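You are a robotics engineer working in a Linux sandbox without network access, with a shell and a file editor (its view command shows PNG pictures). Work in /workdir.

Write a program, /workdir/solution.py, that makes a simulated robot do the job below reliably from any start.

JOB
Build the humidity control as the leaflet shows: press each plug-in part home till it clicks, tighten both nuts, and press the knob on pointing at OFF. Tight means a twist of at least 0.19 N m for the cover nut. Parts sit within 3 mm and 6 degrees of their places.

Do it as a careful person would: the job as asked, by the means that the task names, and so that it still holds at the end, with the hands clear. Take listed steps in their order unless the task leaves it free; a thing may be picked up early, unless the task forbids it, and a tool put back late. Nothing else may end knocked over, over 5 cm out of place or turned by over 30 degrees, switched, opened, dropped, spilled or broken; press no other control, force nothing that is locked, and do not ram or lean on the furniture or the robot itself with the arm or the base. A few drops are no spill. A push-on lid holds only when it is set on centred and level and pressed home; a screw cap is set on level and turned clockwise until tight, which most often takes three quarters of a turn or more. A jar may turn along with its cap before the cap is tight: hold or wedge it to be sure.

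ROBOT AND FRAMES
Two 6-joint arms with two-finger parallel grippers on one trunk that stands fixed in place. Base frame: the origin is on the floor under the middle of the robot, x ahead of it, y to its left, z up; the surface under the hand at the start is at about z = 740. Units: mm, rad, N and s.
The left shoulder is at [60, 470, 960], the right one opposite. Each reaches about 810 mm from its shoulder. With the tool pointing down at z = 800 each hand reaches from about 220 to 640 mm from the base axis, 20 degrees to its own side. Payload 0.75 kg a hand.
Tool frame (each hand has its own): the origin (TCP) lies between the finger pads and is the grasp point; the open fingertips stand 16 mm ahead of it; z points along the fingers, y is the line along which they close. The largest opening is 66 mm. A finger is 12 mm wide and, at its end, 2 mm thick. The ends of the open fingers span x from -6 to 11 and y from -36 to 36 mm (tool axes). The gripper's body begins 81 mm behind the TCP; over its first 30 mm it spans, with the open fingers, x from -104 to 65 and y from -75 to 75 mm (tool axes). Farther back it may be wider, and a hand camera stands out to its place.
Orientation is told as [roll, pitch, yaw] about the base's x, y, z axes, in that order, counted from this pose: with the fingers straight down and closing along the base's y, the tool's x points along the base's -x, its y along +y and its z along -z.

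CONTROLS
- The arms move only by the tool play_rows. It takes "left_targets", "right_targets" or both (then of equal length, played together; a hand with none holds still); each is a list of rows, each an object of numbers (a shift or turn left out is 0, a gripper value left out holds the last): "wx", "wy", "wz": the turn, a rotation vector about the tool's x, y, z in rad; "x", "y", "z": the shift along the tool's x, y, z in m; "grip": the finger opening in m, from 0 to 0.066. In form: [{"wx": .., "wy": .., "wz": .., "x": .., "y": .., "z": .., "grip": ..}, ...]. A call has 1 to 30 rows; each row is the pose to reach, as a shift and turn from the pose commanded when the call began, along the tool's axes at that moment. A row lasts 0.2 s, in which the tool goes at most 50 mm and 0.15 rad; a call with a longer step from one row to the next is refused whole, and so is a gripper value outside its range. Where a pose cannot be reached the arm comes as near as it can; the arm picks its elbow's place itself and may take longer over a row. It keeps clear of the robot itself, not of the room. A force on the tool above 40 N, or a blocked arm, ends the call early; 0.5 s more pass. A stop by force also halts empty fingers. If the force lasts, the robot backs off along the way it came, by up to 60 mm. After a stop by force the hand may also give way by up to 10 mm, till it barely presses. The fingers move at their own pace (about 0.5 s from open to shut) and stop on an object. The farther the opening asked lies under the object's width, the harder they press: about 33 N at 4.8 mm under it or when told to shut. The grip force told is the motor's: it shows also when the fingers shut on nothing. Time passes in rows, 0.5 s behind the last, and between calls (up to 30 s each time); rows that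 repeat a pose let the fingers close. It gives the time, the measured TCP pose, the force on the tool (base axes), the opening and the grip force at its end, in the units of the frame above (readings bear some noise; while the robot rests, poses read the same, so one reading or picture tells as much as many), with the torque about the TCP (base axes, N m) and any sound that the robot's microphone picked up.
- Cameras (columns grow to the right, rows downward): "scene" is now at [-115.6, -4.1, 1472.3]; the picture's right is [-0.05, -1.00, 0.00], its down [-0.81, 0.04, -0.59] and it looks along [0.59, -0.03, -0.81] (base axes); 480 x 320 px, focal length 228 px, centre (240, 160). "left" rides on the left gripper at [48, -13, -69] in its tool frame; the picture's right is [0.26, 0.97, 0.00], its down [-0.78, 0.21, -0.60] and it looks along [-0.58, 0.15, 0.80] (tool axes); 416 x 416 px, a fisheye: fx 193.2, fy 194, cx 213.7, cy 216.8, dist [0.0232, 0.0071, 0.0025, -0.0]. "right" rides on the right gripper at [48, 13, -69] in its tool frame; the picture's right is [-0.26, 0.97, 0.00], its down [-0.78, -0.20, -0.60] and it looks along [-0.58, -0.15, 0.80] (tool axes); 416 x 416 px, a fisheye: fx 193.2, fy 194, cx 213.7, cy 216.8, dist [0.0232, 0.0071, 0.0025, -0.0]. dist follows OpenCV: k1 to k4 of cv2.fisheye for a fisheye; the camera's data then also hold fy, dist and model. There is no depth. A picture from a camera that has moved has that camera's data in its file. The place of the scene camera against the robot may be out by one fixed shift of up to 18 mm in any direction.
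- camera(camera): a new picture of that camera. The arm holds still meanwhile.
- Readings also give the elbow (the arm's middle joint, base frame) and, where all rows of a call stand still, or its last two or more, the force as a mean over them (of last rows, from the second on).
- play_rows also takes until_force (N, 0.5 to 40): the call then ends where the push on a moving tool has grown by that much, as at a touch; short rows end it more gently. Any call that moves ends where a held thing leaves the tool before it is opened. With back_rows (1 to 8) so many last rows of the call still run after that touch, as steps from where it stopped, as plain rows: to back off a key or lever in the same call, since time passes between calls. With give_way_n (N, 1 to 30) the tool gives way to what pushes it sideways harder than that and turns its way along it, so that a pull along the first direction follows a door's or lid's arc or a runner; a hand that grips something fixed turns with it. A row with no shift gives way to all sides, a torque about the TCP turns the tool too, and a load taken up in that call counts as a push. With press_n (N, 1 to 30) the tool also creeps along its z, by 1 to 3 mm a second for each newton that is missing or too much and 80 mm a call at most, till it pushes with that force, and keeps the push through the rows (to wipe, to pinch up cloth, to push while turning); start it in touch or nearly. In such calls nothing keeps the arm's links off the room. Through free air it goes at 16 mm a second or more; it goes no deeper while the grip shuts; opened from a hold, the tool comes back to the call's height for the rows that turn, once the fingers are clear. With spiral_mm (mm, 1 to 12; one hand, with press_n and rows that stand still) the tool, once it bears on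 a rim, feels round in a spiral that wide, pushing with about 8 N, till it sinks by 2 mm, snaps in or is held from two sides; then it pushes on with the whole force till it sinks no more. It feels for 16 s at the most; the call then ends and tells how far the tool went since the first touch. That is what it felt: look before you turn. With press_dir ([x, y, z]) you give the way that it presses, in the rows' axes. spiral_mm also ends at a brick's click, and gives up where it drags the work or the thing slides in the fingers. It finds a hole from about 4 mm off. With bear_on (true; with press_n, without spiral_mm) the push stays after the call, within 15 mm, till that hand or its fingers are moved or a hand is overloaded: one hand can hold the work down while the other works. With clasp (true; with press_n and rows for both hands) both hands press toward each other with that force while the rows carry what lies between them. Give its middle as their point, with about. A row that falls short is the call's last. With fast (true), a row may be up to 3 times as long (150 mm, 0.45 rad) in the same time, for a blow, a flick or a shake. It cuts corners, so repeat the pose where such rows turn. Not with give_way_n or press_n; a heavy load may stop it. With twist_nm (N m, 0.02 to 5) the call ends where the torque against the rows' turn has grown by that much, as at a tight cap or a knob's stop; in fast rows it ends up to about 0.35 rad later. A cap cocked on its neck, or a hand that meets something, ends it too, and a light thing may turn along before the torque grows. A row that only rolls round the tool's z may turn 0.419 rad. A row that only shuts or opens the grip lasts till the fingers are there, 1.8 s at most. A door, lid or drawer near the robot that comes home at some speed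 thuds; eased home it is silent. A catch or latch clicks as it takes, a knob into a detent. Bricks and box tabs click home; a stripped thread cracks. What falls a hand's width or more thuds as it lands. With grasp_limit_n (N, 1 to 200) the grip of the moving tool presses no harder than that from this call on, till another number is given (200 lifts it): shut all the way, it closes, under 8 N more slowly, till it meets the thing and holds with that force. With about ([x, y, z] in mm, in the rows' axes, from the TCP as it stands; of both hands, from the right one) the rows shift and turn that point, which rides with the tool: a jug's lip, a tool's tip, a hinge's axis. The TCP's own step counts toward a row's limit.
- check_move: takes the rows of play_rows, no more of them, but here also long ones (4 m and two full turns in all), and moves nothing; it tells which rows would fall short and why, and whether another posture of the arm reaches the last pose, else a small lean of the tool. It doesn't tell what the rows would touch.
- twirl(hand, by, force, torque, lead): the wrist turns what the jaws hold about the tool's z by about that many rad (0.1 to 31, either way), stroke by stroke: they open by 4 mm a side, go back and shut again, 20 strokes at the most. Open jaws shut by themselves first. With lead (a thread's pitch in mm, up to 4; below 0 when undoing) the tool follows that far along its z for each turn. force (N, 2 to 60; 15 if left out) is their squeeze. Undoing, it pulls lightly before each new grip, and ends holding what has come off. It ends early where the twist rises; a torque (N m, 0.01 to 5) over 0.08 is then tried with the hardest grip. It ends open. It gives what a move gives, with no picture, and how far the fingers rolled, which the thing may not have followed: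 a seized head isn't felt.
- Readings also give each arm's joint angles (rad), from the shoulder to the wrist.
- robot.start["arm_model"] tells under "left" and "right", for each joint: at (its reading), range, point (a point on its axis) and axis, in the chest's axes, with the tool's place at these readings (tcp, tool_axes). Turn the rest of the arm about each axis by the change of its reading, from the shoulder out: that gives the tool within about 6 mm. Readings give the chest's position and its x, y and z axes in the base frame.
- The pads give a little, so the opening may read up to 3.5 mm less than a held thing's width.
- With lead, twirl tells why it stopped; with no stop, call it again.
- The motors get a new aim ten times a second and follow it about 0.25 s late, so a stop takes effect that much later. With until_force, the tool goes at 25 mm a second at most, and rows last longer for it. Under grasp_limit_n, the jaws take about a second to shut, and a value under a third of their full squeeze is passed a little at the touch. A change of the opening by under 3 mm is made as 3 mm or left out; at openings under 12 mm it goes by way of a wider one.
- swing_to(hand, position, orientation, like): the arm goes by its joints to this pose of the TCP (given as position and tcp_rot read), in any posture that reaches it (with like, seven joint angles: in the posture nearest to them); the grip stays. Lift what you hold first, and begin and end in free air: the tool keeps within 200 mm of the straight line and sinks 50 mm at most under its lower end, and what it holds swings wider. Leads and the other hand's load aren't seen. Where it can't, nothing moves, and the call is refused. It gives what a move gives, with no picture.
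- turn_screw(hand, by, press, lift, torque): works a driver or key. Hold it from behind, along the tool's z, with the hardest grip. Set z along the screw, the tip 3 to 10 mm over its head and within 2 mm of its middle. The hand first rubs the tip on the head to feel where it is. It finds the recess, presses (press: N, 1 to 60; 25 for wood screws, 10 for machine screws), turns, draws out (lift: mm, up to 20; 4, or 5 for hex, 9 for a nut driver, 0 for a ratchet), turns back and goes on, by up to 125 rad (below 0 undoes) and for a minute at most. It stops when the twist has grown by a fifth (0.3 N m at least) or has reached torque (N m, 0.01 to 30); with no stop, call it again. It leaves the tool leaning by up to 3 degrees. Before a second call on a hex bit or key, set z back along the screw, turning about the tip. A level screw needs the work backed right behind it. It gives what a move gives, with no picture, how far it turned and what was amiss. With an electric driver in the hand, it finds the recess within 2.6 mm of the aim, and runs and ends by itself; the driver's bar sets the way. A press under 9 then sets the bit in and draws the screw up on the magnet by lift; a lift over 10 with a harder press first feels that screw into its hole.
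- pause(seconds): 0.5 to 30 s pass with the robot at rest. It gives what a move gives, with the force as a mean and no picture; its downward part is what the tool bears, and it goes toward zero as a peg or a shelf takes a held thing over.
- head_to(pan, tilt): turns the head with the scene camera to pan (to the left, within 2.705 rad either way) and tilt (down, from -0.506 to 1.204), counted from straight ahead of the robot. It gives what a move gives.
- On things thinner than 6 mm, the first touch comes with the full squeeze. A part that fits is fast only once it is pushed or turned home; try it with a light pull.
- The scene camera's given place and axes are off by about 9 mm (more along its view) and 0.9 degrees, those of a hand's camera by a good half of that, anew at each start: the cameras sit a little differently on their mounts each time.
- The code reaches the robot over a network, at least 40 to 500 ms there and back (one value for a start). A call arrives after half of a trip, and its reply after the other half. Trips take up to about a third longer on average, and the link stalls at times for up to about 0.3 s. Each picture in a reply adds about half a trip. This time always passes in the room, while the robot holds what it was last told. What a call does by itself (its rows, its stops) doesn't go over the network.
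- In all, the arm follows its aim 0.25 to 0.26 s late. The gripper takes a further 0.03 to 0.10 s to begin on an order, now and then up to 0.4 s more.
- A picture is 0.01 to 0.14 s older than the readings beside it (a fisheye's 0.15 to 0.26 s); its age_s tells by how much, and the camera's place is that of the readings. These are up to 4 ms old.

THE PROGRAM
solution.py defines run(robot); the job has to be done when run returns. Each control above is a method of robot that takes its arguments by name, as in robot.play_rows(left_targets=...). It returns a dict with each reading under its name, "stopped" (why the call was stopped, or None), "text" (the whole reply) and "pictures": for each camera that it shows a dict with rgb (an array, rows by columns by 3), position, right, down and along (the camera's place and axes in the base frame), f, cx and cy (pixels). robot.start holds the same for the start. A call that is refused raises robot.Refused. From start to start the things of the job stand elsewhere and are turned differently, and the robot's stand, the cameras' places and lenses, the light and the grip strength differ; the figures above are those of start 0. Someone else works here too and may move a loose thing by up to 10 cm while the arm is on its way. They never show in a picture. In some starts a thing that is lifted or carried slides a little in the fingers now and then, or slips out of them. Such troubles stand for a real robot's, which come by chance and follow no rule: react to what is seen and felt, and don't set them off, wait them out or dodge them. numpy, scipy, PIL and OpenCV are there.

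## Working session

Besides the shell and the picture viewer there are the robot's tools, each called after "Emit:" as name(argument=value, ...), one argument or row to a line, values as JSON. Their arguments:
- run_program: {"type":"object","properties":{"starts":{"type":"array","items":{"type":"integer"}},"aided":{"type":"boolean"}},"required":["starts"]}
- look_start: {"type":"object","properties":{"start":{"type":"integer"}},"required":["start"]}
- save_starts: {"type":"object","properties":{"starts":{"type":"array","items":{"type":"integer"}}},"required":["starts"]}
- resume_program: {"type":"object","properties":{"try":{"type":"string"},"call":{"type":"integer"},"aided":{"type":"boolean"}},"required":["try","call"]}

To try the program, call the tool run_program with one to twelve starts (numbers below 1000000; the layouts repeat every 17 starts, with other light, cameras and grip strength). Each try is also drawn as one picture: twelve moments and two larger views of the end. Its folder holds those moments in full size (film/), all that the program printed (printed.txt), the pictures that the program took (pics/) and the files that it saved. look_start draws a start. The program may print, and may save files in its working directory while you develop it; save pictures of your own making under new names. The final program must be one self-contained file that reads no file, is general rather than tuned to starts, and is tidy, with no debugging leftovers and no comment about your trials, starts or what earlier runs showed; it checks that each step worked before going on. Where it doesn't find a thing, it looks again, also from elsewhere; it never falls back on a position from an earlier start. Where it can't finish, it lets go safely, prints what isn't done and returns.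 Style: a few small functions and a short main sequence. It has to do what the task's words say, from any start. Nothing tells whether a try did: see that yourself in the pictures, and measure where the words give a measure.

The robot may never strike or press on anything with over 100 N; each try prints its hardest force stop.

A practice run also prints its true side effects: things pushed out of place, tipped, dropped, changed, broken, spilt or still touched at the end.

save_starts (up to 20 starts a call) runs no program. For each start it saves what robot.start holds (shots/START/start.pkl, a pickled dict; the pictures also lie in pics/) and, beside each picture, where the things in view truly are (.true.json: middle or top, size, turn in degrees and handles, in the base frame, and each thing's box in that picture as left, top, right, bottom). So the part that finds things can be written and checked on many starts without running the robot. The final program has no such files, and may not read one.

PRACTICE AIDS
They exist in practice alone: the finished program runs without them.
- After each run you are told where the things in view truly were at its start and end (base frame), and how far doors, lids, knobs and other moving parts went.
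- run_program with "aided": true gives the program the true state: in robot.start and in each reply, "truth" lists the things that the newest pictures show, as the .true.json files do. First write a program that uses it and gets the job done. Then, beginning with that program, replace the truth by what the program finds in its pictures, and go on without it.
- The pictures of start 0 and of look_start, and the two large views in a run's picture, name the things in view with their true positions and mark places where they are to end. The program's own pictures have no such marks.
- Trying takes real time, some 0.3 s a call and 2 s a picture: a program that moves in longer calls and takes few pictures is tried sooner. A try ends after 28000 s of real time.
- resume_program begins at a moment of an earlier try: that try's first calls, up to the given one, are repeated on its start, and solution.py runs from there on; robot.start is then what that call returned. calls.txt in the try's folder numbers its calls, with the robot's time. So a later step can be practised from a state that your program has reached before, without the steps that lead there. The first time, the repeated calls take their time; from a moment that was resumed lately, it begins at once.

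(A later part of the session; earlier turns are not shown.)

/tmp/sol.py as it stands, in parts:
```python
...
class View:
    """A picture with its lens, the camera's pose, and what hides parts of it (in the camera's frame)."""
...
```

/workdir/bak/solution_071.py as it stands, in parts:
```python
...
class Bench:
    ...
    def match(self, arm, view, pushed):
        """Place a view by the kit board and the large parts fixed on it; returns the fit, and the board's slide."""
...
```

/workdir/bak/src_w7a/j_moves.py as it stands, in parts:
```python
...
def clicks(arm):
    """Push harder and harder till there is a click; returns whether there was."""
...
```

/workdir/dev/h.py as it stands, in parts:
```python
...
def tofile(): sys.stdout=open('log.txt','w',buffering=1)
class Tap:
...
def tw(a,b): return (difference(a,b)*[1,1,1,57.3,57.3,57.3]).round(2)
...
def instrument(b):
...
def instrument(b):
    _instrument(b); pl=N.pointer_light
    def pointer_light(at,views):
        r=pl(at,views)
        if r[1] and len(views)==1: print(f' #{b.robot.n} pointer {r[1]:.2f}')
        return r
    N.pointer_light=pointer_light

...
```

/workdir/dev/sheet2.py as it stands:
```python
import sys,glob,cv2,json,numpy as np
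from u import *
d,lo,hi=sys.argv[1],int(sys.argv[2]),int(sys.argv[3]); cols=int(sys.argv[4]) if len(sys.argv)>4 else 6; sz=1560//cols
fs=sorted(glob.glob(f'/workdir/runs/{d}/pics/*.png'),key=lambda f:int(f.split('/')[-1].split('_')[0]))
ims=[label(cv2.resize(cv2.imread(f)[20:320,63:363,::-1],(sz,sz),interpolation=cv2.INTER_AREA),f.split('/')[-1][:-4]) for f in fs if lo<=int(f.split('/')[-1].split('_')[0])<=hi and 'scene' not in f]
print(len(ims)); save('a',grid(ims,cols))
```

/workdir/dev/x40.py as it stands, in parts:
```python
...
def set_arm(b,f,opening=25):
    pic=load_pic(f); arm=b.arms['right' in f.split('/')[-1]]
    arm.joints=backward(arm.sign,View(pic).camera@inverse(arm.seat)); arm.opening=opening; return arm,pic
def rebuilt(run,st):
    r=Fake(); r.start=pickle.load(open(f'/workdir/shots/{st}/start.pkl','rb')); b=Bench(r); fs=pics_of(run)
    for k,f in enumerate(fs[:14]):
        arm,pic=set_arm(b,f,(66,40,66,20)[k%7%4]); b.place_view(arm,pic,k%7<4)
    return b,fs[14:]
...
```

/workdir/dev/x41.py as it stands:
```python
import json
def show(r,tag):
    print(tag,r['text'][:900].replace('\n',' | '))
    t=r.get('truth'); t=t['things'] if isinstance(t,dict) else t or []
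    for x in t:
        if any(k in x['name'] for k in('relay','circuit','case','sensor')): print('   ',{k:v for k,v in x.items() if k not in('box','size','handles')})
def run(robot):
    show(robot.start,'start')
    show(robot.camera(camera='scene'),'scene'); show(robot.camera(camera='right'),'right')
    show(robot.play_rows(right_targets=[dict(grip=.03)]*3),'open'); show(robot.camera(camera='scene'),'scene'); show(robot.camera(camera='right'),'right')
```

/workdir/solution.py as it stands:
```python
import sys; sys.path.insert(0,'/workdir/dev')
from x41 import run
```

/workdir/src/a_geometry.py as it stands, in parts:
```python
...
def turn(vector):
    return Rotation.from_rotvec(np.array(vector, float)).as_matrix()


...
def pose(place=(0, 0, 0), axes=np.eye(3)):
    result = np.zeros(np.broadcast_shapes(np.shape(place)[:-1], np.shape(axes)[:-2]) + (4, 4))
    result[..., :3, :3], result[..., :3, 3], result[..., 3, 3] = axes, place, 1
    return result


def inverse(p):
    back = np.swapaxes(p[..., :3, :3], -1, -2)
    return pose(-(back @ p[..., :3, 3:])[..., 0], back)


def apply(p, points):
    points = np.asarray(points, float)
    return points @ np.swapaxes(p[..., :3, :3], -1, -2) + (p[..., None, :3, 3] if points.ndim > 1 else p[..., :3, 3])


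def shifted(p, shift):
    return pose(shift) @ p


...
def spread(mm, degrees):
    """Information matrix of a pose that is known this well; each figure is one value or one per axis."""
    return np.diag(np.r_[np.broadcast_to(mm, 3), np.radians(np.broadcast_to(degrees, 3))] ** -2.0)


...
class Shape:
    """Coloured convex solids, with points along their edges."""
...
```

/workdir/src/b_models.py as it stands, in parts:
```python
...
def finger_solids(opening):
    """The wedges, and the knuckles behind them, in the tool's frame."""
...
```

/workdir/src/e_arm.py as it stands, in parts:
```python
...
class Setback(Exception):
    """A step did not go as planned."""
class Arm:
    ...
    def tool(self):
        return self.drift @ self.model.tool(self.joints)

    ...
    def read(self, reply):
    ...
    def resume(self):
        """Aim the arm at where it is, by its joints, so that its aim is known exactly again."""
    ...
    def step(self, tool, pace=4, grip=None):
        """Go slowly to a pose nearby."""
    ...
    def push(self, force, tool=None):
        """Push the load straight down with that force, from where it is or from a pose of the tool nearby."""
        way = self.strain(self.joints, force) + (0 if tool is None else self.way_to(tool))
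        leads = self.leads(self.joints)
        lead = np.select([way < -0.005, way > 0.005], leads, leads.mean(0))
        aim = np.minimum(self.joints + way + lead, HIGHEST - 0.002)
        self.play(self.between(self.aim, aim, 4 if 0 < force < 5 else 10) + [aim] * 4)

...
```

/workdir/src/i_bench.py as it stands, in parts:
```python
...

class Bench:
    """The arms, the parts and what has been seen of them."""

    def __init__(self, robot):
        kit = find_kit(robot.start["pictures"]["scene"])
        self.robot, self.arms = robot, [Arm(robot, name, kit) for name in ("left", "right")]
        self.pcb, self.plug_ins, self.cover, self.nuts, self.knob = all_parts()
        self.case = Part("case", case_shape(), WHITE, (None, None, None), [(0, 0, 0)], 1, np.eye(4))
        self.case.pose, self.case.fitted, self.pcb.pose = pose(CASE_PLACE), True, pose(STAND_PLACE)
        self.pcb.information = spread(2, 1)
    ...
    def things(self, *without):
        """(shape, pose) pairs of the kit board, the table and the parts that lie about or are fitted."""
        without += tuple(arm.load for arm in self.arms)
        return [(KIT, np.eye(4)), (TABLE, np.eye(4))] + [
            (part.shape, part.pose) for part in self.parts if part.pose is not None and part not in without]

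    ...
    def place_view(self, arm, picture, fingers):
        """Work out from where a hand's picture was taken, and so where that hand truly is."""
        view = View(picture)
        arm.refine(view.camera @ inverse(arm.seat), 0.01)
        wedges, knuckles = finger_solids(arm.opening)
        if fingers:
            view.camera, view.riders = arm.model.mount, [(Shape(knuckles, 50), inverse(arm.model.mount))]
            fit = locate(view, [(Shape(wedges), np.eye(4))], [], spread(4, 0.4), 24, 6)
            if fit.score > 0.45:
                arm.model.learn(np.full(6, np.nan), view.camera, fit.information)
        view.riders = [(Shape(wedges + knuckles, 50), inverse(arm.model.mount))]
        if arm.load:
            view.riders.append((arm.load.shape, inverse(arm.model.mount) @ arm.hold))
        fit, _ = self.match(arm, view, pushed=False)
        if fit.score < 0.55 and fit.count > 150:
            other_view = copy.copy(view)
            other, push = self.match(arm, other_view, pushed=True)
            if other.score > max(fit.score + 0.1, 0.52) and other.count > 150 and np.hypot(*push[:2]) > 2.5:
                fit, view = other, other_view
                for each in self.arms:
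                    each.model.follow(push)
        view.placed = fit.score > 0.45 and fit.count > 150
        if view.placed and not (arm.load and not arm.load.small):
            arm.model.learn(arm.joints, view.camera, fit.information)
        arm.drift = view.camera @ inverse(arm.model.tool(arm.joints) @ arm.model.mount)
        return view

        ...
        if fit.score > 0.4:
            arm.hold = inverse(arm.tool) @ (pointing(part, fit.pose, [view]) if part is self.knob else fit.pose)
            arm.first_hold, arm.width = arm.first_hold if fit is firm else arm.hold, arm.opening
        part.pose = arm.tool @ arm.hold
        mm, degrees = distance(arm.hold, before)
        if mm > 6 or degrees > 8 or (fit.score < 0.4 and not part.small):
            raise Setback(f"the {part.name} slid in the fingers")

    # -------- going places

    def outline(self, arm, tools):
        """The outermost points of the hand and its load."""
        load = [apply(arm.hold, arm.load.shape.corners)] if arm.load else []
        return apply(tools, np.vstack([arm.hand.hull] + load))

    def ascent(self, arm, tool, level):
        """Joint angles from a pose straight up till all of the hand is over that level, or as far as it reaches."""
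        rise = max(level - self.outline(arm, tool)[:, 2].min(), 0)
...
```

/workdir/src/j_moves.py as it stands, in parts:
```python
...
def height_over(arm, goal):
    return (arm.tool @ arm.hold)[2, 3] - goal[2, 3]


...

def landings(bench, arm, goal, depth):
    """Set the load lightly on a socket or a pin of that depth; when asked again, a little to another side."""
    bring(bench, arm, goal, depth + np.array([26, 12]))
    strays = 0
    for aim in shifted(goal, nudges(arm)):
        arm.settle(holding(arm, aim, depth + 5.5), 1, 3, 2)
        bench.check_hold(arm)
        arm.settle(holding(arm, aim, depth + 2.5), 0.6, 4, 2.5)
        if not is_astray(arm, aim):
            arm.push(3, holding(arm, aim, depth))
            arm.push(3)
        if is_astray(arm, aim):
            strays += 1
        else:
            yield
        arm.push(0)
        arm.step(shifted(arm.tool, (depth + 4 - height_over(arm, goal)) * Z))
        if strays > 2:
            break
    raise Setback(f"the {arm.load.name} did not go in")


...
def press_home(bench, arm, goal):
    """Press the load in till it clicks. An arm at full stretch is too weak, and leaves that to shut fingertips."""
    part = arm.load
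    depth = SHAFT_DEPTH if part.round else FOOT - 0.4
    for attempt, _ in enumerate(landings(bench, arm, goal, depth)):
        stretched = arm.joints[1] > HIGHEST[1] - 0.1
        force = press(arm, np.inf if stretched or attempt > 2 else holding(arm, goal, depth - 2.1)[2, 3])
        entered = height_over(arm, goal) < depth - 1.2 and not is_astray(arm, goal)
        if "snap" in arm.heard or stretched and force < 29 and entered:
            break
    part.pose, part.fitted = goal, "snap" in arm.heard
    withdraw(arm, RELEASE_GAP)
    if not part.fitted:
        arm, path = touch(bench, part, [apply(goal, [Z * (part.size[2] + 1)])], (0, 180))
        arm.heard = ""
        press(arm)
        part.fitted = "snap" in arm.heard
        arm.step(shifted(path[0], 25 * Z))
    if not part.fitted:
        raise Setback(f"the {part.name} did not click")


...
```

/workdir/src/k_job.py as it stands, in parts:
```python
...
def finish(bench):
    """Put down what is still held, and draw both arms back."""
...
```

```bash
cd /workdir; cp bak/solution_071.py solution.py; cat > dev/x42.py <<'EOF'
import re,glob,numpy as np
SEAT={'red fuse':(43,30),'purple fuse':(43,60),'sensor':(41,-48),'first relay':(81,-5),'second relay':(81,-52),'green plug':(2,60),'orange plug':(2,20),'blue plug':(2,-20),'grey plug':(2,-60)}
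num=lambda s:np.array([float(x) for x in s.split()])
rows=[]
for f in sorted(glob.glob('/workdir/runs/0[3-6]*/log.txt')):
    part=None; cur=[]; snap=False; tilt=None
    for l in open(f):
        m=re.match(r'#\d+ PLAN (.*?) (left|right) .*tilts [\d.]+ ([\d.]+)',l)
        if m: part=m[1]; tilt=float(m[3])
        if "'snap'" in l: snap=True; cur.append('snap')
        m=re.match(r' #(\d+) push (-?\d+) \[(.*?)\] went \[(.*?)\] at \[(.*?)\]',l)
        if not m or part not in SEAT: continue
        F,at=num(m[3]),num(m[5])-(*SEAT[part],15.6)
        if int(m[2])==0:
            if any(c!='snap' and c[0]>5 for c in cur): rows.append((f.split('/')[-2],part,tilt,int(m[1]),snap,cur,at))
            cur=[]; snap=False
        else: cur.append((int(m[2]),F[2],at))
rows=[r for r in rows if r[6][2]<12]
ok=[r for r in rows if r[4]]; print(len(rows),len(ok))
fin=np.array([r[6] for r in ok]); print('after click: height',np.percentile(fin[:,2],[0,1,5,50,95,99,100]).round(1),'lateral',np.percentile(np.hypot(fin[:,0],fin[:,1]),[50,90,95,99]).round(1))
for r in sorted([r for r in rows if not r[4]],key=lambda r:r[6][2]):
    nxt=[q for q in rows if q[0]==r[0] and q[1]==r[1] and q[3]>r[3]]
    if r[6][2]<3.6: print(r[0],r[1],r[2],r[3],'F',max(c[1] for c in r[5]),'land',r[5][min(1,len(r[5])-1)][2].round(1),'end',r[6].round(1),'then',[(q[3]-r[3],q[4],q[6].round(1).tolist()) for q in nxt[:1]],'final',[q[6].round(1).tolist() for q in nxt if q[4]][:1])
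print(np.histogram([r[6][2] for r in rows if not r[4]],np.arange(-4,9)))
EOF
python dev/x42.py
```

```text
1146 512
after click: height [-6.1 -4.2 -2.2 -0.3  0.9  1.7  2.6] lateral [0.9 2.  2.3 2.9]
038_start111 orange plug 45.0 471 F 29.0 land [-0.1  0.3  3.7] end [-10.9   0.6 -12.1] then [(71, True, [-0.8, 0.0, 0.6])] final [[-0.8, 0.0, 0.6]]
048_start369 green plug 34.0 1338 F 8.0 land [0.6 0.2 0. ] end [-0.3  3.  -7.1] then [(25, False, [-0.5, 2.9, -6.6])] final []
048_start369 green plug 33.0 1440 F 5.0 land [-0.5  0.4  0.6] end [-1.   4.9 -7.1] then [(14, False, [-4.5, 1.5, -5.5])] final []
048_start369 green plug 33.0 1484 F 33.0 land [-2.7 -0.3 -1.4] end [-4.5  1.5 -6.8] then [(13, False, [-3.9, 3.4, -6.5])] final []
048_start369 green plug 34.0 1363 F 34.0 land [-1.2  2.3 -0.8] end [-0.5  2.9 -6.6] then [(12, False, [-0.8, 1.4, -6.5])] final []
048_start369 green plug 34.0 1375 F 8.0 land [-0.7 -1.7  0.7] end [-0.8  1.4 -6.5] then [(13, False, [-2.1, 0.4, -3.7])] final []
048_start369 green plug 33.0 1497 F 4.0 land [-2.4  0.5  2.7] end [-3.9  3.4 -6.5] then [] final []
048_start369 green plug 33.0 1411 F 34.0 land [-1.8  0.4  0.3] end [-3.3 -0.2 -5.7] then [(15, False, [-2.9, 2.2, -5.1])] final []
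048_start369 green plug 33.0 1454 F 34.0 land [-2.9 -0.2  0. ] end [-4.5  1.5 -5.5] then [(15, False, [-2.6, 2.7, -5.2])] final []
048_start369 green plug 33.0 1469 F 33.0 land [-2.   2.3 -0.2] end [-2.6  2.7 -5.2] then [(15, False, [-4.5, 1.5, -6.8])] final []
048_start369 green plug 33.0 1426 F 32.0 land [-2.4  1.5 -1. ] end [-2.9  2.2 -5.1] then [(14, False, [-1.0, 4.9, -7.1])] final []
038_start108 sensor 55.0 261 F 34.0 land [ 0.2 -1.4  4.9] end [-7.3 -0.3 -4.5] then [(30, False, [0.0, -0.3, 5.5])] final [[-2.3, -2.0, -0.3]]
048_start369 green plug 34.0 1326 F 33.0 land [-1.2  1.1 -0.4] end [-1.7  1.1 -4.4] then [(12, False, [-0.3, 3.0, -7.1])] final []
048_start369 green plug 34.0 1388 F 33.0 land [-2.   1.3 -0.1] end [-2.1  0.4 -3.7] then [(23, False, [-3.3, -0.2, -5.7])] final []
048_start369 green plug 40.0 530 F 34.0 land [1.7 2.2 1.9] end [ 3.2  4.9 -3.2] then [(14, False, [2.9, 0.0, 3.4])] final []
046_start218 grey plug 14.0 672 F 35.0 land [-1.  -3.2  1.7] end [-0.7 -4.5 -3. ] then [(78, False, [0.9, -0.5, 5.3])] final [[1.2, 0.3, 0.5]]
064_start720 grey plug 19.0 751 F 38.0 land [-2.5 -3.4 -1.3] end [-2.1 -4.2 -2.9] then [(39, True, [-2.1, -0.5, -0.8])] final [[-2.1, -0.5, -0.8]]
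046_start218 grey plug 14.0 655 F 37.0 land [ 0.6 -0.1  3.1] end [-1.7 -1.4 -2.2] then [(17, False, [-0.7, -4.5, -3.0])] final [[1.2, 0.3, 0.5]]
064_start720 grey plug 15.0 681 F 33.0 land [-0.4 -0.6  3.2] end [-2.6 -3.  -2.2] then [(25, False, [0.2, -0.2, 2.1])] final [[-2.1, -0.5, -0.8]]
052_start369 green plug 42.0 667 F 34.0 land [-1.9  1.4 -0.1] end [-0.7  1.1 -1.8] then [(28, False, [1.7, 1.4, -0.4])] final [[0.1, 0.2, -0.3]]
046_start218 grey plug 14.0 637 F 35.0 land [-1.3 -2.5  0.4] end [-0.9 -2.6 -1.5] then [(18, False, [-1.7, -1.4, -2.2])] final [[1.2, 0.3, 0.5]]
056_start510 red fuse 55.0 215 F 39.0 land [-3.1  1.  -1.6] end [-2.5 -0.5 -1.4] then [(25, False, [-0.5, -2.1, 5.2])] final [[-0.7, 0.7, -0.8]]
056_start510 red fuse 56.0 373 F 37.0 land [-1.5 -0.4  4.7] end [-2.5 -1.8 -1.4] then [(13, False, [2.8, -2.4, 6.2])] final [[-0.7, 0.7, -0.8]]
052_start369 green plug 38.0 576 F 35.0 land [-0.3  1.2 -1.1] end [ 0.5  0.1 -1.2] then [(17, False, [-0.4, 0.3, -1.0])] final [[0.1, 0.2, -0.3]]
052_start369 green plug 38.0 593 F 31.0 land [-1.1  2.3  0.4] end [-0.4  0.3 -1. ] then [(26, False, [1.9, 2.9, 0.4])] final [[0.1, 0.2, -0.3]]
056_start510 red fuse 56.0 445 F 36.0 land [-1.6  0.5  4.2] end [-2.1 -0.8 -1. ] then [(51, True, [-0.7, 0.7, -0.8])] final [[-0.7, 0.7, -0.8]]
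046_start218 grey plug 14.0 607 F 38.0 land [-0.3 -0.3  3.1] end [ 0.4 -2.3 -0.8] then [(15, False, [2.3, 0.0, 4.7])] final [[1.2, 0.3, 0.5]]
052_start369 green plug 42.0 634 F 33.0 land [-0.9  2.4 -0.4] end [-0.4  1.5 -0.8] then [(18, False, [4.4, 2.8, 0.5])] final [[0.1, 0.2, -0.3]]
038_start14 grey plug 16.0 903 F 34.0 land [0.5 0.3 2.8] end [ 0.7 -1.9 -0.5] then [(50, False, [3.1, -1.4, 4.8])] final [[-1.8, 1.8, -1.1]]
051_start369 green plug 38.0 515 F 31.0 land [-0.7  1.8  0.5] end [ 0.  -1.  -0.5] then [(18, False, [3.9, 3.1, 1.2])] final [[-0.2, -0.7, -2.2]]
056_start510 red fuse 56.0 332 F 37.0 land [-2.9  0.2 -0.5] end [-2.1 -1.1 -0.5] then [(25, False, [0.1, 0.1, 5.5])] final [[-0.7, 0.7, -0.8]]
048_start357 purple fuse 10.0 252 F 30.0 land [-0.6  1.2  1. ] end [-1.  -0.1 -0.4] then [(17, True, [-1.2, -0.1, -4.9])] final [[-1.2, -0.1, -4.9]]
052_start369 green plug 42.0 695 F 38.0 land [ 0.5  1.4 -0.1] end [ 1.7  1.4 -0.4] then [(66, False, [0.5, -0.2, 3.0])] final [[0.1, 0.2, -0.3]]
046_start214 first relay 50.0 295 F 20.0 land [-0.2  0.9  2.1] end [-1.8  6.4 -0.2] then [(67, True, [-1.9, 0.2, -1.7])] final [[-1.9, 0.2, -1.7]]
046_start212 grey plug 9.0 656 F 38.0 land [1.  1.  1.6] end [ 1.1  1.9 -0.1] then [(14, False, [1.3, -3.1, 0.6])] final [[-0.7, 0.3, -1.2]]
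052_start369 green plug 38.0 516 F 32.0 land [-1.   1.8  2.1] end [0.6 0.3 0.1] then [(17, False, [3.9, 2.1, 0.9])] final [[0.1, 0.2, -0.3]]
064_start720 grey plug 15.0 631 F 37.0 land [-2.  -1.7  2.2] end [-1.6 -3.7  0.1] then [(17, False, [-0.7, 0.5, 3.0])] final [[-2.1, -0.5, -0.8]]
046_start214 first relay 50.0 276 F 20.0 land [0.5 0.4 4.4] end [-0.7  3.8  0.4] then [(19, False, [-1.8, 6.4, -0.2])] final [[-1.9, 0.2, -1.7]]
048_start357 purple fuse 10.0 184 F 33.0 land [-0.8  1.5  1.7] end [-1.1  0.4  0.4] then [(17, False, [-1.4, 3.0, 0.8])] final [[-1.2, -0.1, -4.9]]
052_start369 green plug 38.0 561 F 38.0 land [1.5 2.9 1.2] end [2.9 3.7 0.4] then [(15, False, [0.5, 0.1, -1.2])] final [[0.1, 0.2, -0.3]]
052_start369 green plug 42.0 619 F 36.0 land [0.2 2.1 1.5] end [1.9 2.9 0.4] then [(15, False, [-0.4, 1.5, -0.8])] final [[0.1, 0.2, -0.3]]
038_start105 purple fuse 33.0 209 F 20.0 land [-0.4  1.5  1. ] end [-0.7  2.7  0.5] then [(72, True, [1.1, -0.1, 0.1])] final [[1.1, -0.1, 0.1]]
052_start369 green plug 38.0 546 F 36.0 land [-0.9  1.4  0.4] end [-0.4  0.3  0.5] then [(15, False, [2.9, 3.7, 0.4])] final [[0.1, 0.2, -0.3]]
052_start369 green plug 42.0 652 F 39.0 land [1.4 2.4 1.6] end [4.4 2.8 0.5] then [(15, False, [-0.7, 1.1, -1.8])] final [[0.1, 0.2, -0.3]]
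046_start209 grey plug 21.0 882 F 35.0 land [ 0.  -1.6  0.5] end [ 0.4 -1.8  0.6] then [(14, True, [-0.9, -0.8, -3.8])] final [[-0.9, -0.8, -3.8]]
046_start212 grey plug 9.0 670 F 34.0 land [ 0.2 -1.5  3.3] end [ 1.3 -3.1  0.6] then [(17, False, [0.2, 0.0, 3.2])] final [[-0.7, 0.3, -1.2]]
048_start357 purple fuse 10.0 201 F 36.0 land [-0.9  2.8  0.5] end [-1.4  3.   0.8] then [(17, False, [1.1, 0.5, 2.5])] final [[-1.2, -0.1, -4.9]]
052_start369 green plug 38.0 533 F 37.0 land [2.  1.5 2.4] end [3.9 2.1 0.9] then [(13, False, [-0.4, 0.3, 0.5])] final [[0.1, 0.2, -0.3]]
048_start362 first relay 62.0 550 F 34.0 land [ 0.  -1.1  1.9] end [ 0.3 -0.8  1. ] then [(15, True, [-0.8, -0.8, -0.7])] final [[-0.8, -0.8, -0.7]]
051_start369 green plug 38.0 547 F 39.0 land [-2.8  0.7  0.6] end [-1.1  0.   1. ] then [(15, False, [0.8, 0.5, 3.3])] final [[-0.2, -0.7, -2.2]]
048_start369 green plug 39.0 661 F 36.0 land [-0.5  1.7  0.8] end [1.5 0.  1.2] then [(17, False, [2.5, 1.3, 2.0])] final []
051_start369 green plug 38.0 533 F 39.0 land [2.4 2.1 2.9] end [3.9 3.1 1.2] then [(14, False, [-1.1, 0.0, 1.0])] final [[-0.2, -0.7, -2.2]]
048_start346 purple fuse 62.0 247 F 33.0 land [-1.  -2.3  5.8] end [ 0.5 -2.3  1.3] then [(16, False, [1.6, -1.2, 3.8])] final [[-1.4, 0.2, -0.5]]
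048_start369 green plug 39.0 695 F 35.0 land [0.  0.7 0.8] end [ 2.1 -0.1  1.3] then [(15, False, [0.0, 1.3, 2.8])] final []
051_start369 green plug 38.0 497 F 33.0 land [-1.   1.5  2. ] end [0.1 0.  1.3] then [(18, False, [0.0, -1.0, -0.5])] final [[-0.2, -0.7, -2.2]]
052_start369 green plug 38.0 499 F 33.0 land [-1.   1.7  1.9] end [0.  0.4 1.5] then [(17, False, [0.6, 0.3, 0.1])] final [[0.1, 0.2, -0.3]]
048_start357 purple fuse 10.0 236 F 37.0 land [-2.4  0.7  2.4] end [-2.2  1.1  1.7] then [(16, False, [-1.0, -0.1, -0.4])] final [[-1.2, -0.1, -4.9]]
052_start369 green plug 10.0 805 F 36.0 land [-1.7  0.8  1.3] end [-1.6 -0.3  1.7] then [(17, False, [0.1, 0.4, 4.2])] final [[0.1, 0.2, -0.3]]
052_start369 green plug 10.0 837 F 34.0 land [0.4 0.4 1.5] end [ 1.1 -1.2  1.7] then [(16, False, [-1.7, 0.8, 2.5])] final [[0.1, 0.2, -0.3]]
064_start708 blue plug 44.0 739 F 35.0 land [-1.3  0.4  3.1] end [-0.8  0.3  1.8] then [(14, True, [-1.0, -0.6, -2.2])] final [[-1.0, -0.6, -2.2]]
064_start720 grey plug 19.0 723 F 33.0 land [-0.8 -1.4  2.3] end [-0.9 -1.   1.9] then [(14, False, [-0.4, -1.1, 2.6])] final [[-2.1, -0.5, -0.8]]
048_start369 green plug 39.0 678 F 35.0 land [0.3 2.3 2. ] end [2.5 1.3 2. ] then [(17, False, [2.1, -0.1, 1.3])] final []
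048_start370 orange plug 52.0 604 F 37.0 land [-1.6 -2.7  2.9] end [ 0.6 -3.2  2. ] then [(17, False, [-1.1, 0.7, 2.2])] final [[0.1, -0.5, -0.3]]
052_start369 green plug 10.0 775 F 31.0 land [-1.1  0.1  1.3] end [-0.8 -0.1  2. ] then [(16, False, [1.2, 0.4, 2.4])] final [[0.1, 0.2, -0.3]]
048_start362 second relay 35.0 634 F 30.0 land [-0.1  1.4  4.6] end [ 0.6 -1.6  2.1] then [(17, False, [1.3, 0.7, 5.1])] final [[-1.5, -2.5, -0.4]]
048_start369 green plug 39.0 644 F 34.0 land [1.1 2.4 2.4] end [2.3 1.9 2.1] then [(17, False, [1.5, 0.0, 1.2])] final []
064_start720 grey plug 19.0 706 F 33.0 land [ 0.8 -0.8  2.2] end [ 0.2 -0.2  2.1] then [(17, False, [-0.9, -1.0, 1.9])] final [[-2.1, -0.5, -0.8]]
048_start352 green plug 40.0 330 F 36.0 land [0.5 1.7 2.3] end [1.7 0.8 2.2] then [(16, True, [0.5, 0.7, -3.4])] final [[0.5, 0.7, -3.4]]
048_start370 orange plug 52.0 621 F 37.0 land [-2.1  1.1  2.5] end [-1.1  0.7  2.2] then [(51, True, [0.1, -0.5, -0.3])] final [[0.1, -0.5, -0.3]]
046_start213 first relay 47.0 558 F 33.0 land [ 0.2 -1.6  3.2] end [ 0.  -2.6  2.3] then [(60, False, [0.7, 0.0, 5.2])] final [[-0.8, 0.5, -1.0]]
048_start369 green plug 39.0 630 F 37.0 land [0.5 1.3 2.4] end [2.4 0.9 2.4] then [(14, False, [2.3, 1.9, 2.1])] final []
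048_start370 orange plug 52.0 575 F 35.0 land [-2.3 -1.   2.7] end [-0.3 -1.6  2.4] then [(13, False, [0.9, 1.5, 2.4])] final [[0.1, -0.5, -0.3]]
048_start370 orange plug 52.0 588 F 34.0 land [0.  2.5 2.7] end [0.9 1.5 2.4] then [(16, False, [0.6, -3.2, 2.0])] final [[0.1, -0.5, -0.3]]
052_start369 green plug 10.0 791 F 35.0 land [0.2 1.5 1.9] end [1.2 0.4 2.4] then [(14, False, [-1.6, -0.3, 1.7])] final [[0.1, 0.2, -0.3]]
048_start357 purple fuse 10.0 218 F 30.0 land [ 1.  -0.1  3.3] end [1.1 0.5 2.5] then [(18, False, [-2.2, 1.1, 1.7])] final [[-1.2, -0.1, -4.9]]
048_start369 sensor 67.0 270 F 32.0 land [0.6 0.1 4.6] end [ 5.3 -1.1  2.5] then [(70, True, [-0.1, 0.2, 0.1])] final [[-0.1, 0.2, 0.1]]
048_start369 green plug 40.0 575 F 38.0 land [1.  0.7 2.7] end [ 2.9 -0.7  2.5] then [(15, False, [-0.5, 0.9, 2.9])] final []
048_start369 green plug 39.0 615 F 35.0 land [-0.4  1.5  2.4] end [1.1 1.  2.5] then [(15, False, [2.4, 0.9, 2.4])] final []
052_start369 green plug 10.0 853 F 38.0 land [-1.9  1.   2.2] end [-1.7  0.8  2.5] then [(26, True, [0.1, 0.2, -0.3])] final [[0.1, 0.2, -0.3]]
038_start107 grey plug 20.0 620 F 34.0 land [ 1.4 -1.3  3.1] end [ 1.8 -1.7  2.6] then [(15, False, [0.9, 0.2, 3.0])] final [[-2.5, -1.9, -4.4]]
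046_start212 grey plug 9.0 638 F 33.0 land [ 0.1 -1.1  6.7] end [0.6 2.2 2.6] then [(18, False, [1.1, 1.9, -0.1])] final [[-0.7, 0.3, -1.2]]
046_start213 orange plug 45.0 847 F 33.0 land [ 0.3 -0.7  3. ] end [ 0.  -0.1  2.6] then [(16, False, [-1.2, -1.4, 4.8])] final [[0.0, 1.1, 0.7]]
048_start369 green plug 40.0 558 F 38.0 land [-0.7  2.5  3. ] end [0.7 2.  2.6] then [(17, False, [2.9, -0.7, 2.5])] final []
048_start370 orange plug 52.0 545 F 34.0 land [-1.  -0.1  3. ] end [ 0.4 -0.4  2.6] then [(15, False, [2.5, -0.1, 2.8])] final [[0.1, -0.5, -0.3]]
064_start720 grey plug 19.0 737 F 32.0 land [ 0.1 -1.1  2.9] end [-0.4 -1.1  2.6] then [(14, False, [-2.1, -4.2, -2.9])] final [[-2.1, -0.5, -0.8]]
046_start204 green plug 45.0 553 F 34.0 land [-1.7 -0.9  4.2] end [-1.   0.1  2.7] then [(15, False, [0.4, -1.8, 3.8])] final [[-1.7, 0.3, -0.6]]
046_start209 blue plug 53.0 790 F 35.0 land [-1.1  1.2  3.4] end [0.7 2.1 2.7] then [(15, False, [2.2, 0.8, 3.7])] final [[1.0, 0.1, -0.5]]
046_start213 first relay 47.0 543 F 34.0 land [-0.6  2.2  2.9] end [-0.3  1.6  2.7] then [(15, False, [0.0, -2.6, 2.3])] final [[-0.8, 0.5, -1.0]]
038_start107 grey plug 20.0 650 F 34.0 land [ 2.3 -1.3  3. ] end [ 4.5 -0.9  2.8] then [(14, True, [-2.5, -1.9, -4.4])] final [[-2.5, -1.9, -4.4]]
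038_start115 blue plug 46.0 655 F 34.0 land [-1.9  0.8  4. ] end [-1.3  0.8  2.8] then [(14, False, [1.2, 2.3, 3.7])] final [[-1.8, 0.2, -1.9]]
048_start369 green plug 39.0 710 F 34.0 land [-1.7  1.9  2.4] end [0.  1.3 2.8] then [(52, False, [0.7, -1.1, 5.0])] final []
048_start370 orange plug 52.0 560 F 36.0 land [1.4 0.3 3.4] end [ 2.5 -0.1  2.8] then [(15, False, [-0.3, -1.6, 2.4])] final [[0.1, -0.5, -0.3]]
048_start369 green plug 40.0 500 F 37.0 land [0.2 0.7 3.2] end [1.5 0.5 2.9] then [(14, False, [2.5, 1.1, 3.3])] final []
048_start369 green plug 40.0 590 F 34.0 land [-1.8  1.4  2.8] end [-0.5  0.9  2.9] then [(25, False, [1.1, 1.0, 2.5])] final []
048_start370 orange plug 52.0 530 F 35.0 land [-0.8  0.8  3.3] end [ 0.4 -0.4  2.9] then [(15, False, [0.4, -0.4, 2.6])] final [[0.1, -0.5, -0.3]]
038_start107 grey plug 20.0 635 F 34.0 land [1.  0.2 3.1] end [0.9 0.2 3. ] then [(15, False, [4.5, -0.9, 2.8])] final [[-2.5, -1.9, -4.4]]
046_start213 sensor 67.0 290 F 35.0 land [-0.5  0.   3.3] end [ 0.4 -0.4  3. ] then [(16, False, [-1.2, -0.6, 5.1])] final [[0.0, -0.1, 1.3]]
048_start368 blue plug 45.0 808 F 21.0 land [ 0.3 -0.1  5. ] end [0.5 0.1 3. ] then [(16, True, [1.0, -0.4, 0.1])] final [[1.0, -0.4, 0.1]]
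052_start369 green plug 10.0 761 F 35.0 land [ 0.5 -0.3  3.4] end [ 0.5 -0.2  3. ] then [(14, False, [-0.8, -0.1, 2.0])] final [[0.1, 0.2, -0.3]]
064_start720 grey plug 15.0 648 F 33.0 land [-0.2  0.8  3.7] end [-0.7  0.5  3. ] then [(17, False, [0.9, -3.3, 3.3])] final [[-2.1, -0.5, -0.8]]
038_start104 first relay 40.0 372 F 35.0 land [-1.8 -0.7  3.2] end [-2.1 -0.7  3.1] then [(15, False, [0.5, -0.4, 4.2])] final [[0.0, 1.4, -1.4]]
038_start12 purple fuse 11.0 184 F 36.0 land [0.2 1.4 3.6] end [0.2 0.7 3.1] then [(14, True, [-1.2, 1.4, -6.1])] final [[-1.2, 1.4, -6.1]]
046_start209 orange plug 44.0 727 F 32.0 land [ 0.9 -2.5  3.7] end [ 1.6 -1.9  3.1] then [(17, True, [-0.3, 0.2, -0.7])] final [[-0.3, 0.2, -0.7]]
038_start115 green plug 46.0 548 F 34.0 land [-0.5 -1.   4.9] end [-0.3 -0.8  3.2] then [(15, False, [-0.9, -2.7, 3.5])] final [[-0.1, 0.5, -1.3]]
046_start212 grey plug 9.0 687 F 33.0 land [-1.4 -0.3  2.8] end [0.2 0.  3.2] then [(42, False, [1.2, 0.6, 4.9])] final [[-0.7, 0.3, -1.2]]
046_start213 first relay 47.0 529 F 33.0 land [-0.6  1.1  3.5] end [0.4 0.4 3.2] then [(14, False, [-0.3, 1.6, 2.7])] final [[-0.8, 0.5, -1.0]]
046_start204 green plug 45.0 581 F 36.0 land [-0.7  0.5  3.1] end [-0.4  0.   3.3] then [(14, True, [-1.7, 0.3, -0.6])] final [[-1.7, 0.3, -0.6]]
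046_start217 blue plug 56.0 578 F 34.0 land [-0.5  0.9  4.5] end [0.  1.2 3.3] then [(18, True, [-0.4, -1.0, -2.4])] final [[-0.4, -1.0, -2.4]]
048_start369 green plug 40.0 514 F 34.0 land [0.7 1.4 3.2] end [2.5 1.1 3.3] then [(16, False, [3.2, 4.9, -3.2])] final []
051_start369 green plug 38.0 562 F 36.0 land [-0.8  1.9  3.3] end [0.8 0.5 3.3] then [(13, True, [-0.2, -0.7, -2.2])] final [[-0.2, -0.7, -2.2]]
060_start688 purple fuse 35.0 225 F 34.0 land [0.2 2.2 3. ] end [-0.1  2.6  3.3] then [(16, True, [-0.3, 0.6, -2.6])] final [[-0.3, 0.6, -2.6]]
064_start720 grey plug 15.0 665 F 35.0 land [ 1.7 -3.5  3.4] end [ 0.9 -3.3  3.3] then [(16, False, [-2.6, -3.0, -2.2])] final [[-2.1, -0.5, -0.8]]
038_start102 red fuse 56.0 286 F 35.0 land [ 0.9 -0.2  4.5] end [ 3.7 -0.7  3.4] then [(15, False, [0.3, -2.7, 4.3])] final [[0.8, 1.0, -0.8]]
048_start369 green plug 40.0 544 F 33.0 land [0.9 0.9 3.1] end [2.9 0.  3.4] then [(14, False, [0.7, 2.0, 2.6])] final []
038_start115 green plug 46.0 563 F 35.0 land [-1.5 -1.6  3.7] end [-0.9 -2.7  3.5] then [(13, True, [-0.1, 0.5, -1.3])] final [[-0.1, 0.5, -1.3]]
046_start213 first relay 47.0 484 F 19.0 land [0.2 0.9 3.6] end [0.9 0.4 3.5] then [(15, False, [0.4, 0.7, 5.5])] final [[-0.8, 0.5, -1.0]]
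046_start214 blue plug 17.0 605 F 19.0 land [0.3 0.1 3.7] end [0.3 0.1 3.5] then [(16, True, [-1.6, -2.2, -1.3])] final [[-1.6, -2.2, -1.3]]
038_start14 red fuse 56.0 212 F 35.0 land [ 0.2 -2.3  4.5] end [ 2.2 -4.   3.6] then [(15, False, [-0.1, -1.3, 3.9])] final [[-0.3, 0.1, -0.4]]
046_start204 green plug 45.0 525 F 36.0 land [-0.5 -0.5  4.2] end [-0.3 -0.5  3.6] then [(13, False, [1.5, 0.2, 3.8])] final [[-1.7, 0.3, -0.6]]
048_start366 grey plug 46.0 615 F 34.0 land [-0.6  0.9  4.6] end [-0.1  1.2  3.6] then [(11, True, [-0.5, 0.0, 0.2])] final [[-0.5, 0.0, 0.2]]
048_start369 sensor 67.0 255 F 33.0 land [-1.3 -0.9  4.2] end [ 0.6 -1.4  3.6] then [(15, False, [5.3, -1.1, 2.5])] final [[-0.1, 0.2, 0.1]]
048_start373 first relay 38.0 432 F 21.0 land [ 1.2 -0.2  3.8] end [ 1.2 -0.2  3.6] then [(17, False, [1.0, -2.3, 3.7])] final [[0.3, 0.1, -1.5]]
(array([  2,   4,   5,  11,  13,  13,  34,  51, 145, 242,  73,  17]), array([-4, -3, -2, -1,  0,  1,  2,  3,  4,  5,  6,  7,  8]))
```

```bash
cd /workdir; cp -r src bak/src_071; python - <<'EOF'
s=open('src/i_bench.py').read()
old='''        view.riders = [(Shape(wedges + knuckles, 50), inverse(arm.model.mount))]
        if arm.load:
            view.riders.append((arm.load.shape, inverse(arm.model.mount) @ arm.hold))
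        fit, _ = self.match'''
new='''        view.riders = riders(arm)
        fit, _ = self.match'''
assert old in s; s=s.replace(old,new)
old='''        wedges, knuckles = finger_solids(arm.opening)
        if fingers:
            view.camera, view.riders'''
new='''        if fingers:
            wedges, knuckles = finger_solids(arm.opening)
            view.camera, view.riders'''
assert old in s; s=s.replace(old,new)
old='''class Bench:
'''
new='''def riders(arm):
    """(shape, pose) pairs of what moves with a hand's camera, in that camera's frame: the fingers, then the load."""
    wedges, knuckles = finger_solids(arm.opening)
    load = [(arm.load.shape, inverse(arm.model.mount) @ arm.hold)] if arm.load else []
    return [(Shape(wedges + knuckles, 50), inverse(arm.model.mount))] + load


class Bench:
'''
assert old in s; s=s.replace(old,new)
old='''    # -------- going places
'''
new='''    def rise_of_work(self, arm, place, guess):
        """Look how far the case and what is fitted in it have come up at a place: not at all, or about as guessed."""
        view = View(self.robot.camera(camera=arm.name)["pictures"][arm.name])
        view.camera, view.riders = arm.tool @ arm.model.mount, riders(arm)
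        fitted, prior = [part for part in self.parts if part.fitted], spread(1.5, (3, 3, 0.5))
        fits = [Fit([view], [(part.shape, shifted(part.pose, rise * Z)) for part in fitted], self.things(*fitted),
                    prior, 16, place + rise * Z) for rise in (0, guess)]
        fit = max(fits, key=lambda option: option.score)
        return (apply(fit.pose @ inverse(fitted[0].pose), place) - place)[2] if fit.score > 0.4 else 0

    # -------- going places
'''
assert old in s; s=s.replace(old,new)
open('src/i_bench.py','w').write(s)
s=open('src/j_moves.py').read()
old='''def landings(bench, arm, goal, depth):
    """Set the load lightly on a socket or a pin of that depth; when asked again, a little to another side."""
'''
new='''def lift_off(bench, arm, goal, height):
    """Raise the load to a height over its goal. If the work comes up with it, set both back and return False."""
    landed, rise = arm.tool, height - height_over(arm, goal)
    arm.step(shifted(landed, rise * Z))
    if bench.rise_of_work(arm, goal[:3, 3], rise) < max(rise / 2, 3.5):
        return True
    arm.step(landed)
    arm.push(8)
    arm.push(0)
    return False


def landings(bench, arm, goal, depth):
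    """Set the load lightly on a socket or a pin of that depth; when asked again, a little to another side,
    unless it has gone in and is wedged there."""
'''
assert old in s; s=s.replace(old,new)
old='''        arm.step(shifted(arm.tool, (depth + 4 - height_over(arm, goal)) * Z))
        if strays > 2:
'''
new='''        if not lift_off(bench, arm, goal, depth + 4):
            return
        if strays > 2:
'''
assert old in s; s=s.replace(old,new)
old='''"""Press the load in till it clicks. An arm at full stretch is too weak, and leaves that to shut fingertips."""'''
new='''"""Press the load in till it clicks. Where it is wedged, or the arm is too stretched, shut fingertips do that."""'''
assert old in s; s=s.replace(old,new)
open('src/j_moves.py','w').write(s)
EOF
cat > dev/x43.py <<'EOF'
import sys; sys.path.insert(0,'/workdir/dev')
from x40 import *
def bench908(upto=412):
    b,fs=rebuilt('071_start908',908)
    for p in [b.pcb]+b.plug_ins[:4]: p.pose,p.fitted,p.information=p.seat,True,spread(1,.5)
    b.cover.pose=pose((100,-280,0),turn(Z*np.radians(176))); b.cover.information=spread(2,1)
    for f in fs:
        n=int(f.split('/')[-1].split('_')[0])
        if 375<n<upto: arm,pic=set_arm(b,f,21); v=b.place_view(arm,pic,False); print(n,v.placed,tw(arm.tool,arm.model.tool(arm.joints)).round(1))
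    return b,fs
if __name__=='__main__':
    b,fs=bench908(); goal=b.plug_ins[4].seat
    for n in (399,410,424,429):
        arm,pic=set_arm(b,f'/workdir/runs/071_start908/pics/{n}_right.png',21); b.robot.camera=lambda camera:dict(pictures={camera:pic})
        t=time.time(); print(n,[round(float(b.rise_of_work(arm,goal[:3,3],g)),1) for g in (5,8,11,15)],round((time.time()-t)/4,1))
EOF
python dev/x43.py
```

```text
378 True [0.5 0.8 0.4 0.2 0.  0.1]
383 True [ 0.4  0.2  0.4 -0.   0.1 -0. ]
395 True [ 0.3 -0.1 -0.9 -0.   0.1 -0.1]
399 True [ 0.2 -0.  -0.5 -0.  -0.1 -0.1]
410 True [ 0.7  0.1 -0.9 -0.1  0.1 -0.2]
399 [-0.7, -0.7, -0.7, -0.7] 0.6
410 [0.3, 0.2, 0.2, 0.2] 0.7
424 [12.6, 12.7, 12.8, 12.9] 0.7
429 [0.0, 0.0, 0.0, 23.9] 0.6
```

```bash
cd /workdir; cat > dev/x44.py <<'EOF'
"resume with the relay wedged in its socket: lift, see the work come up, set it back, press with the fingertips"
from x43 import *
import h
N.stroke=None
def run(robot):
    tofile(); b,_=bench908(); t=Tap(robot); b.robot=t
    for a in b.arms: a.robot=t; a.read(robot.start); a.aim=a.joints; a.heard=''
    instrument(b); rw=N.Bench.rise_of_work
    def rise_of_work(s,*a): r=rw(s,*a); print('RISE',round(float(r),1),'guess',round(a[-1],1)); return r
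    N.Bench.rise_of_work=rise_of_work
    arm,p=b.arms[1],b.plug_ins[4]; b.arms[0].resume(); arm.resume()
    arm.load,arm.width=p,arm.opening; p.pose=shifted(p.seat,1.3*Z); arm.hold=arm.first_hold=inverse(arm.tool)@p.pose; p.taken_from=p.pose
    def landings(bench,arm,goal,depth):
        arm.push(0)
        if not N.lift_off(bench,arm,goal,depth+4): return
        raise Setback('not seen as wedged')
        yield
    N.landings=landings
    try: N.press_home(b,arm,p.seat)
    except Setback as e: print('SETBACK',e)
    print('fitted',p.fitted); finish(b)
    for x in robot.camera(camera='scene')['truth']: print(x['name'],x['centre'],x['yaw'],x['tilt'])
EOF
printf "import sys; sys.path.insert(0,'/workdir/dev')\nfrom x44 import run\n" > solution.py
```

```text
(no output)
```

Emit:
resume_program(
  try="071_start908",
  call=373,
  aided=true,
)

```text
start 908: the program ran to its end; ended at 680 s after 11 calls; force stops 0; side effects: none; picture: runs/074_start908/film.png
truly, at the start (base frame, mm): circuit board middle [590.0, 295.0, 796.0], turned -90.0 degrees; control cover middle [620.0, -240.0, 783.0], turned 86.0 degrees; plug-in relay middle [370.0, 448.0, 757.0], turned 80.0 degrees; plug-in relay middle [496.0, 368.0, 763.0], turned -71.0 degrees; purple fuse middle [416.0, 157.0, 756.0], turned 99.0 degrees; red fuse middle [522.0, 441.0, 744.0], turned 157.0 degrees; humidity sensor middle [455.0, 86.0, 759.0], turned 158.0 degrees; green terminal plug middle [372.0, -176.0, 758.0], turned -66.0 degrees; orange terminal plug middle [352.0, -25.0, 754.0], turned 54.0 degrees; blue terminal plug middle [393.0, -231.0, 758.0], turned 107.0 degrees; grey terminal plug middle [374.0, -93.0, 758.0], turned -102.0 degrees; cover nut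 middle [470.0, -250.0, 758.0], turned 91.0 degrees; cover nut middle [355.0, -358.0, 747.0], turned -90.0 degrees; control knob middle [446.0, 20.0, 762.0], turned -85.0 degrees; control kit board middle [520.0, 40.0, 750.0], turned -90.0 degrees; control case middle [565.0, 40.0, 787.0], turned -90.0 degrees
truly, at the end (base frame, mm): circuit board middle [565.0, 40.0, 800.0], turned -90.0 degrees; control cover middle [620.0, -240.0, 783.0], turned 86.0 degrees; plug-in relay middle [603.0, -13.0, 789.0], turned 90.0 degrees; plug-in relay middle [601.0, 35.0, 786.0], turned 89.0 degrees; purple fuse middle [563.0, 101.0, 780.0], turned 89.0 degrees; red fuse middle [563.0, 71.0, 780.0], turned 90.0 degrees; humidity sensor middle [561.0, -8.0, 784.0], turned 89.0 degrees; green terminal plug middle [372.0, -176.0, 758.0], turned -66.0 degrees; orange terminal plug middle [351.0, -25.0, 754.0], turned 55.0 degrees; blue terminal plug middle [393.0, -231.0, 758.0], turned 107.0 degrees; grey terminal plug middle [374.0, -93.0, 758.0], turned -102.0 degrees; cover nut middle [470.0, -250.0, 758.0], turned 91.0 degrees; cover nut middle [355.0, -358.0, 747.0], turned -90.0 degrees; control knob middle [446.0, 20.0, 762.0], turned -85.0 degrees
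```

```bash
cd /workdir; cp bak/solution_071.py solution.py; cut -c1-220 runs/074_start908/log.txt | head -40; cd dev; python sheet2.py 074_start908 0 1000 4
```

```text
378 True [0.5 0.8 0.4 0.2 0.  0.1]
383 True [ 0.4  0.2  0.4 -0.   0.1 -0. ]
395 True [ 0.3 -0.1 -0.9 -0.   0.1 -0.1]
399 True [ 0.2 -0.  -0.5 -0.  -0.1 -0.1]
410 True [ 0.7  0.1 -0.9 -0.1  0.1 -0.2]
 #3 push 0 [ 1.  1. -1.] went [-0.  -0.1 -0.   0.1  0.1 -0. ] at [ 80.9 -52.1  16.9] j4 [-0. -0.]
RISE 0.0 guess 8.3
SETBACK not seen as wedged
fitted False
   #7 row 9 (right hand): the held thing left the tool {} None
 #9 grip [6.] 6.0 moved [ 0.2 -0.2  0.1]
circuit board [565.0, 40.0, 800.0] -90.0 0
control cover [620.0, -240.0, 783.0] 86.0 0
plug-in relay [603.0, -13.0, 789.0] 90.0 8
plug-in relay [601.0, 35.0, 786.0] 89.0 1
purple fuse [563.0, 101.0, 780.0] 89.0 0
red fuse [563.0, 71.0, 780.0] 90.0 0
humidity sensor [561.0, -8.0, 784.0] 89.0 0
green terminal plug [372.0, -176.0, 758.0] -66.0 90
orange terminal plug [351.0, -25.0, 754.0] 55.0 64
blue terminal plug [393.0, -231.0, 758.0] 107.0 90
grey terminal plug [374.0, -93.0, 758.0] -102.0 90
cover nut [470.0, -250.0, 758.0] 91.0 0
cover nut [355.0, -358.0, 747.0] -90.0 0
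control knob [446.0, 20.0, 762.0] -85.0 0
1
```

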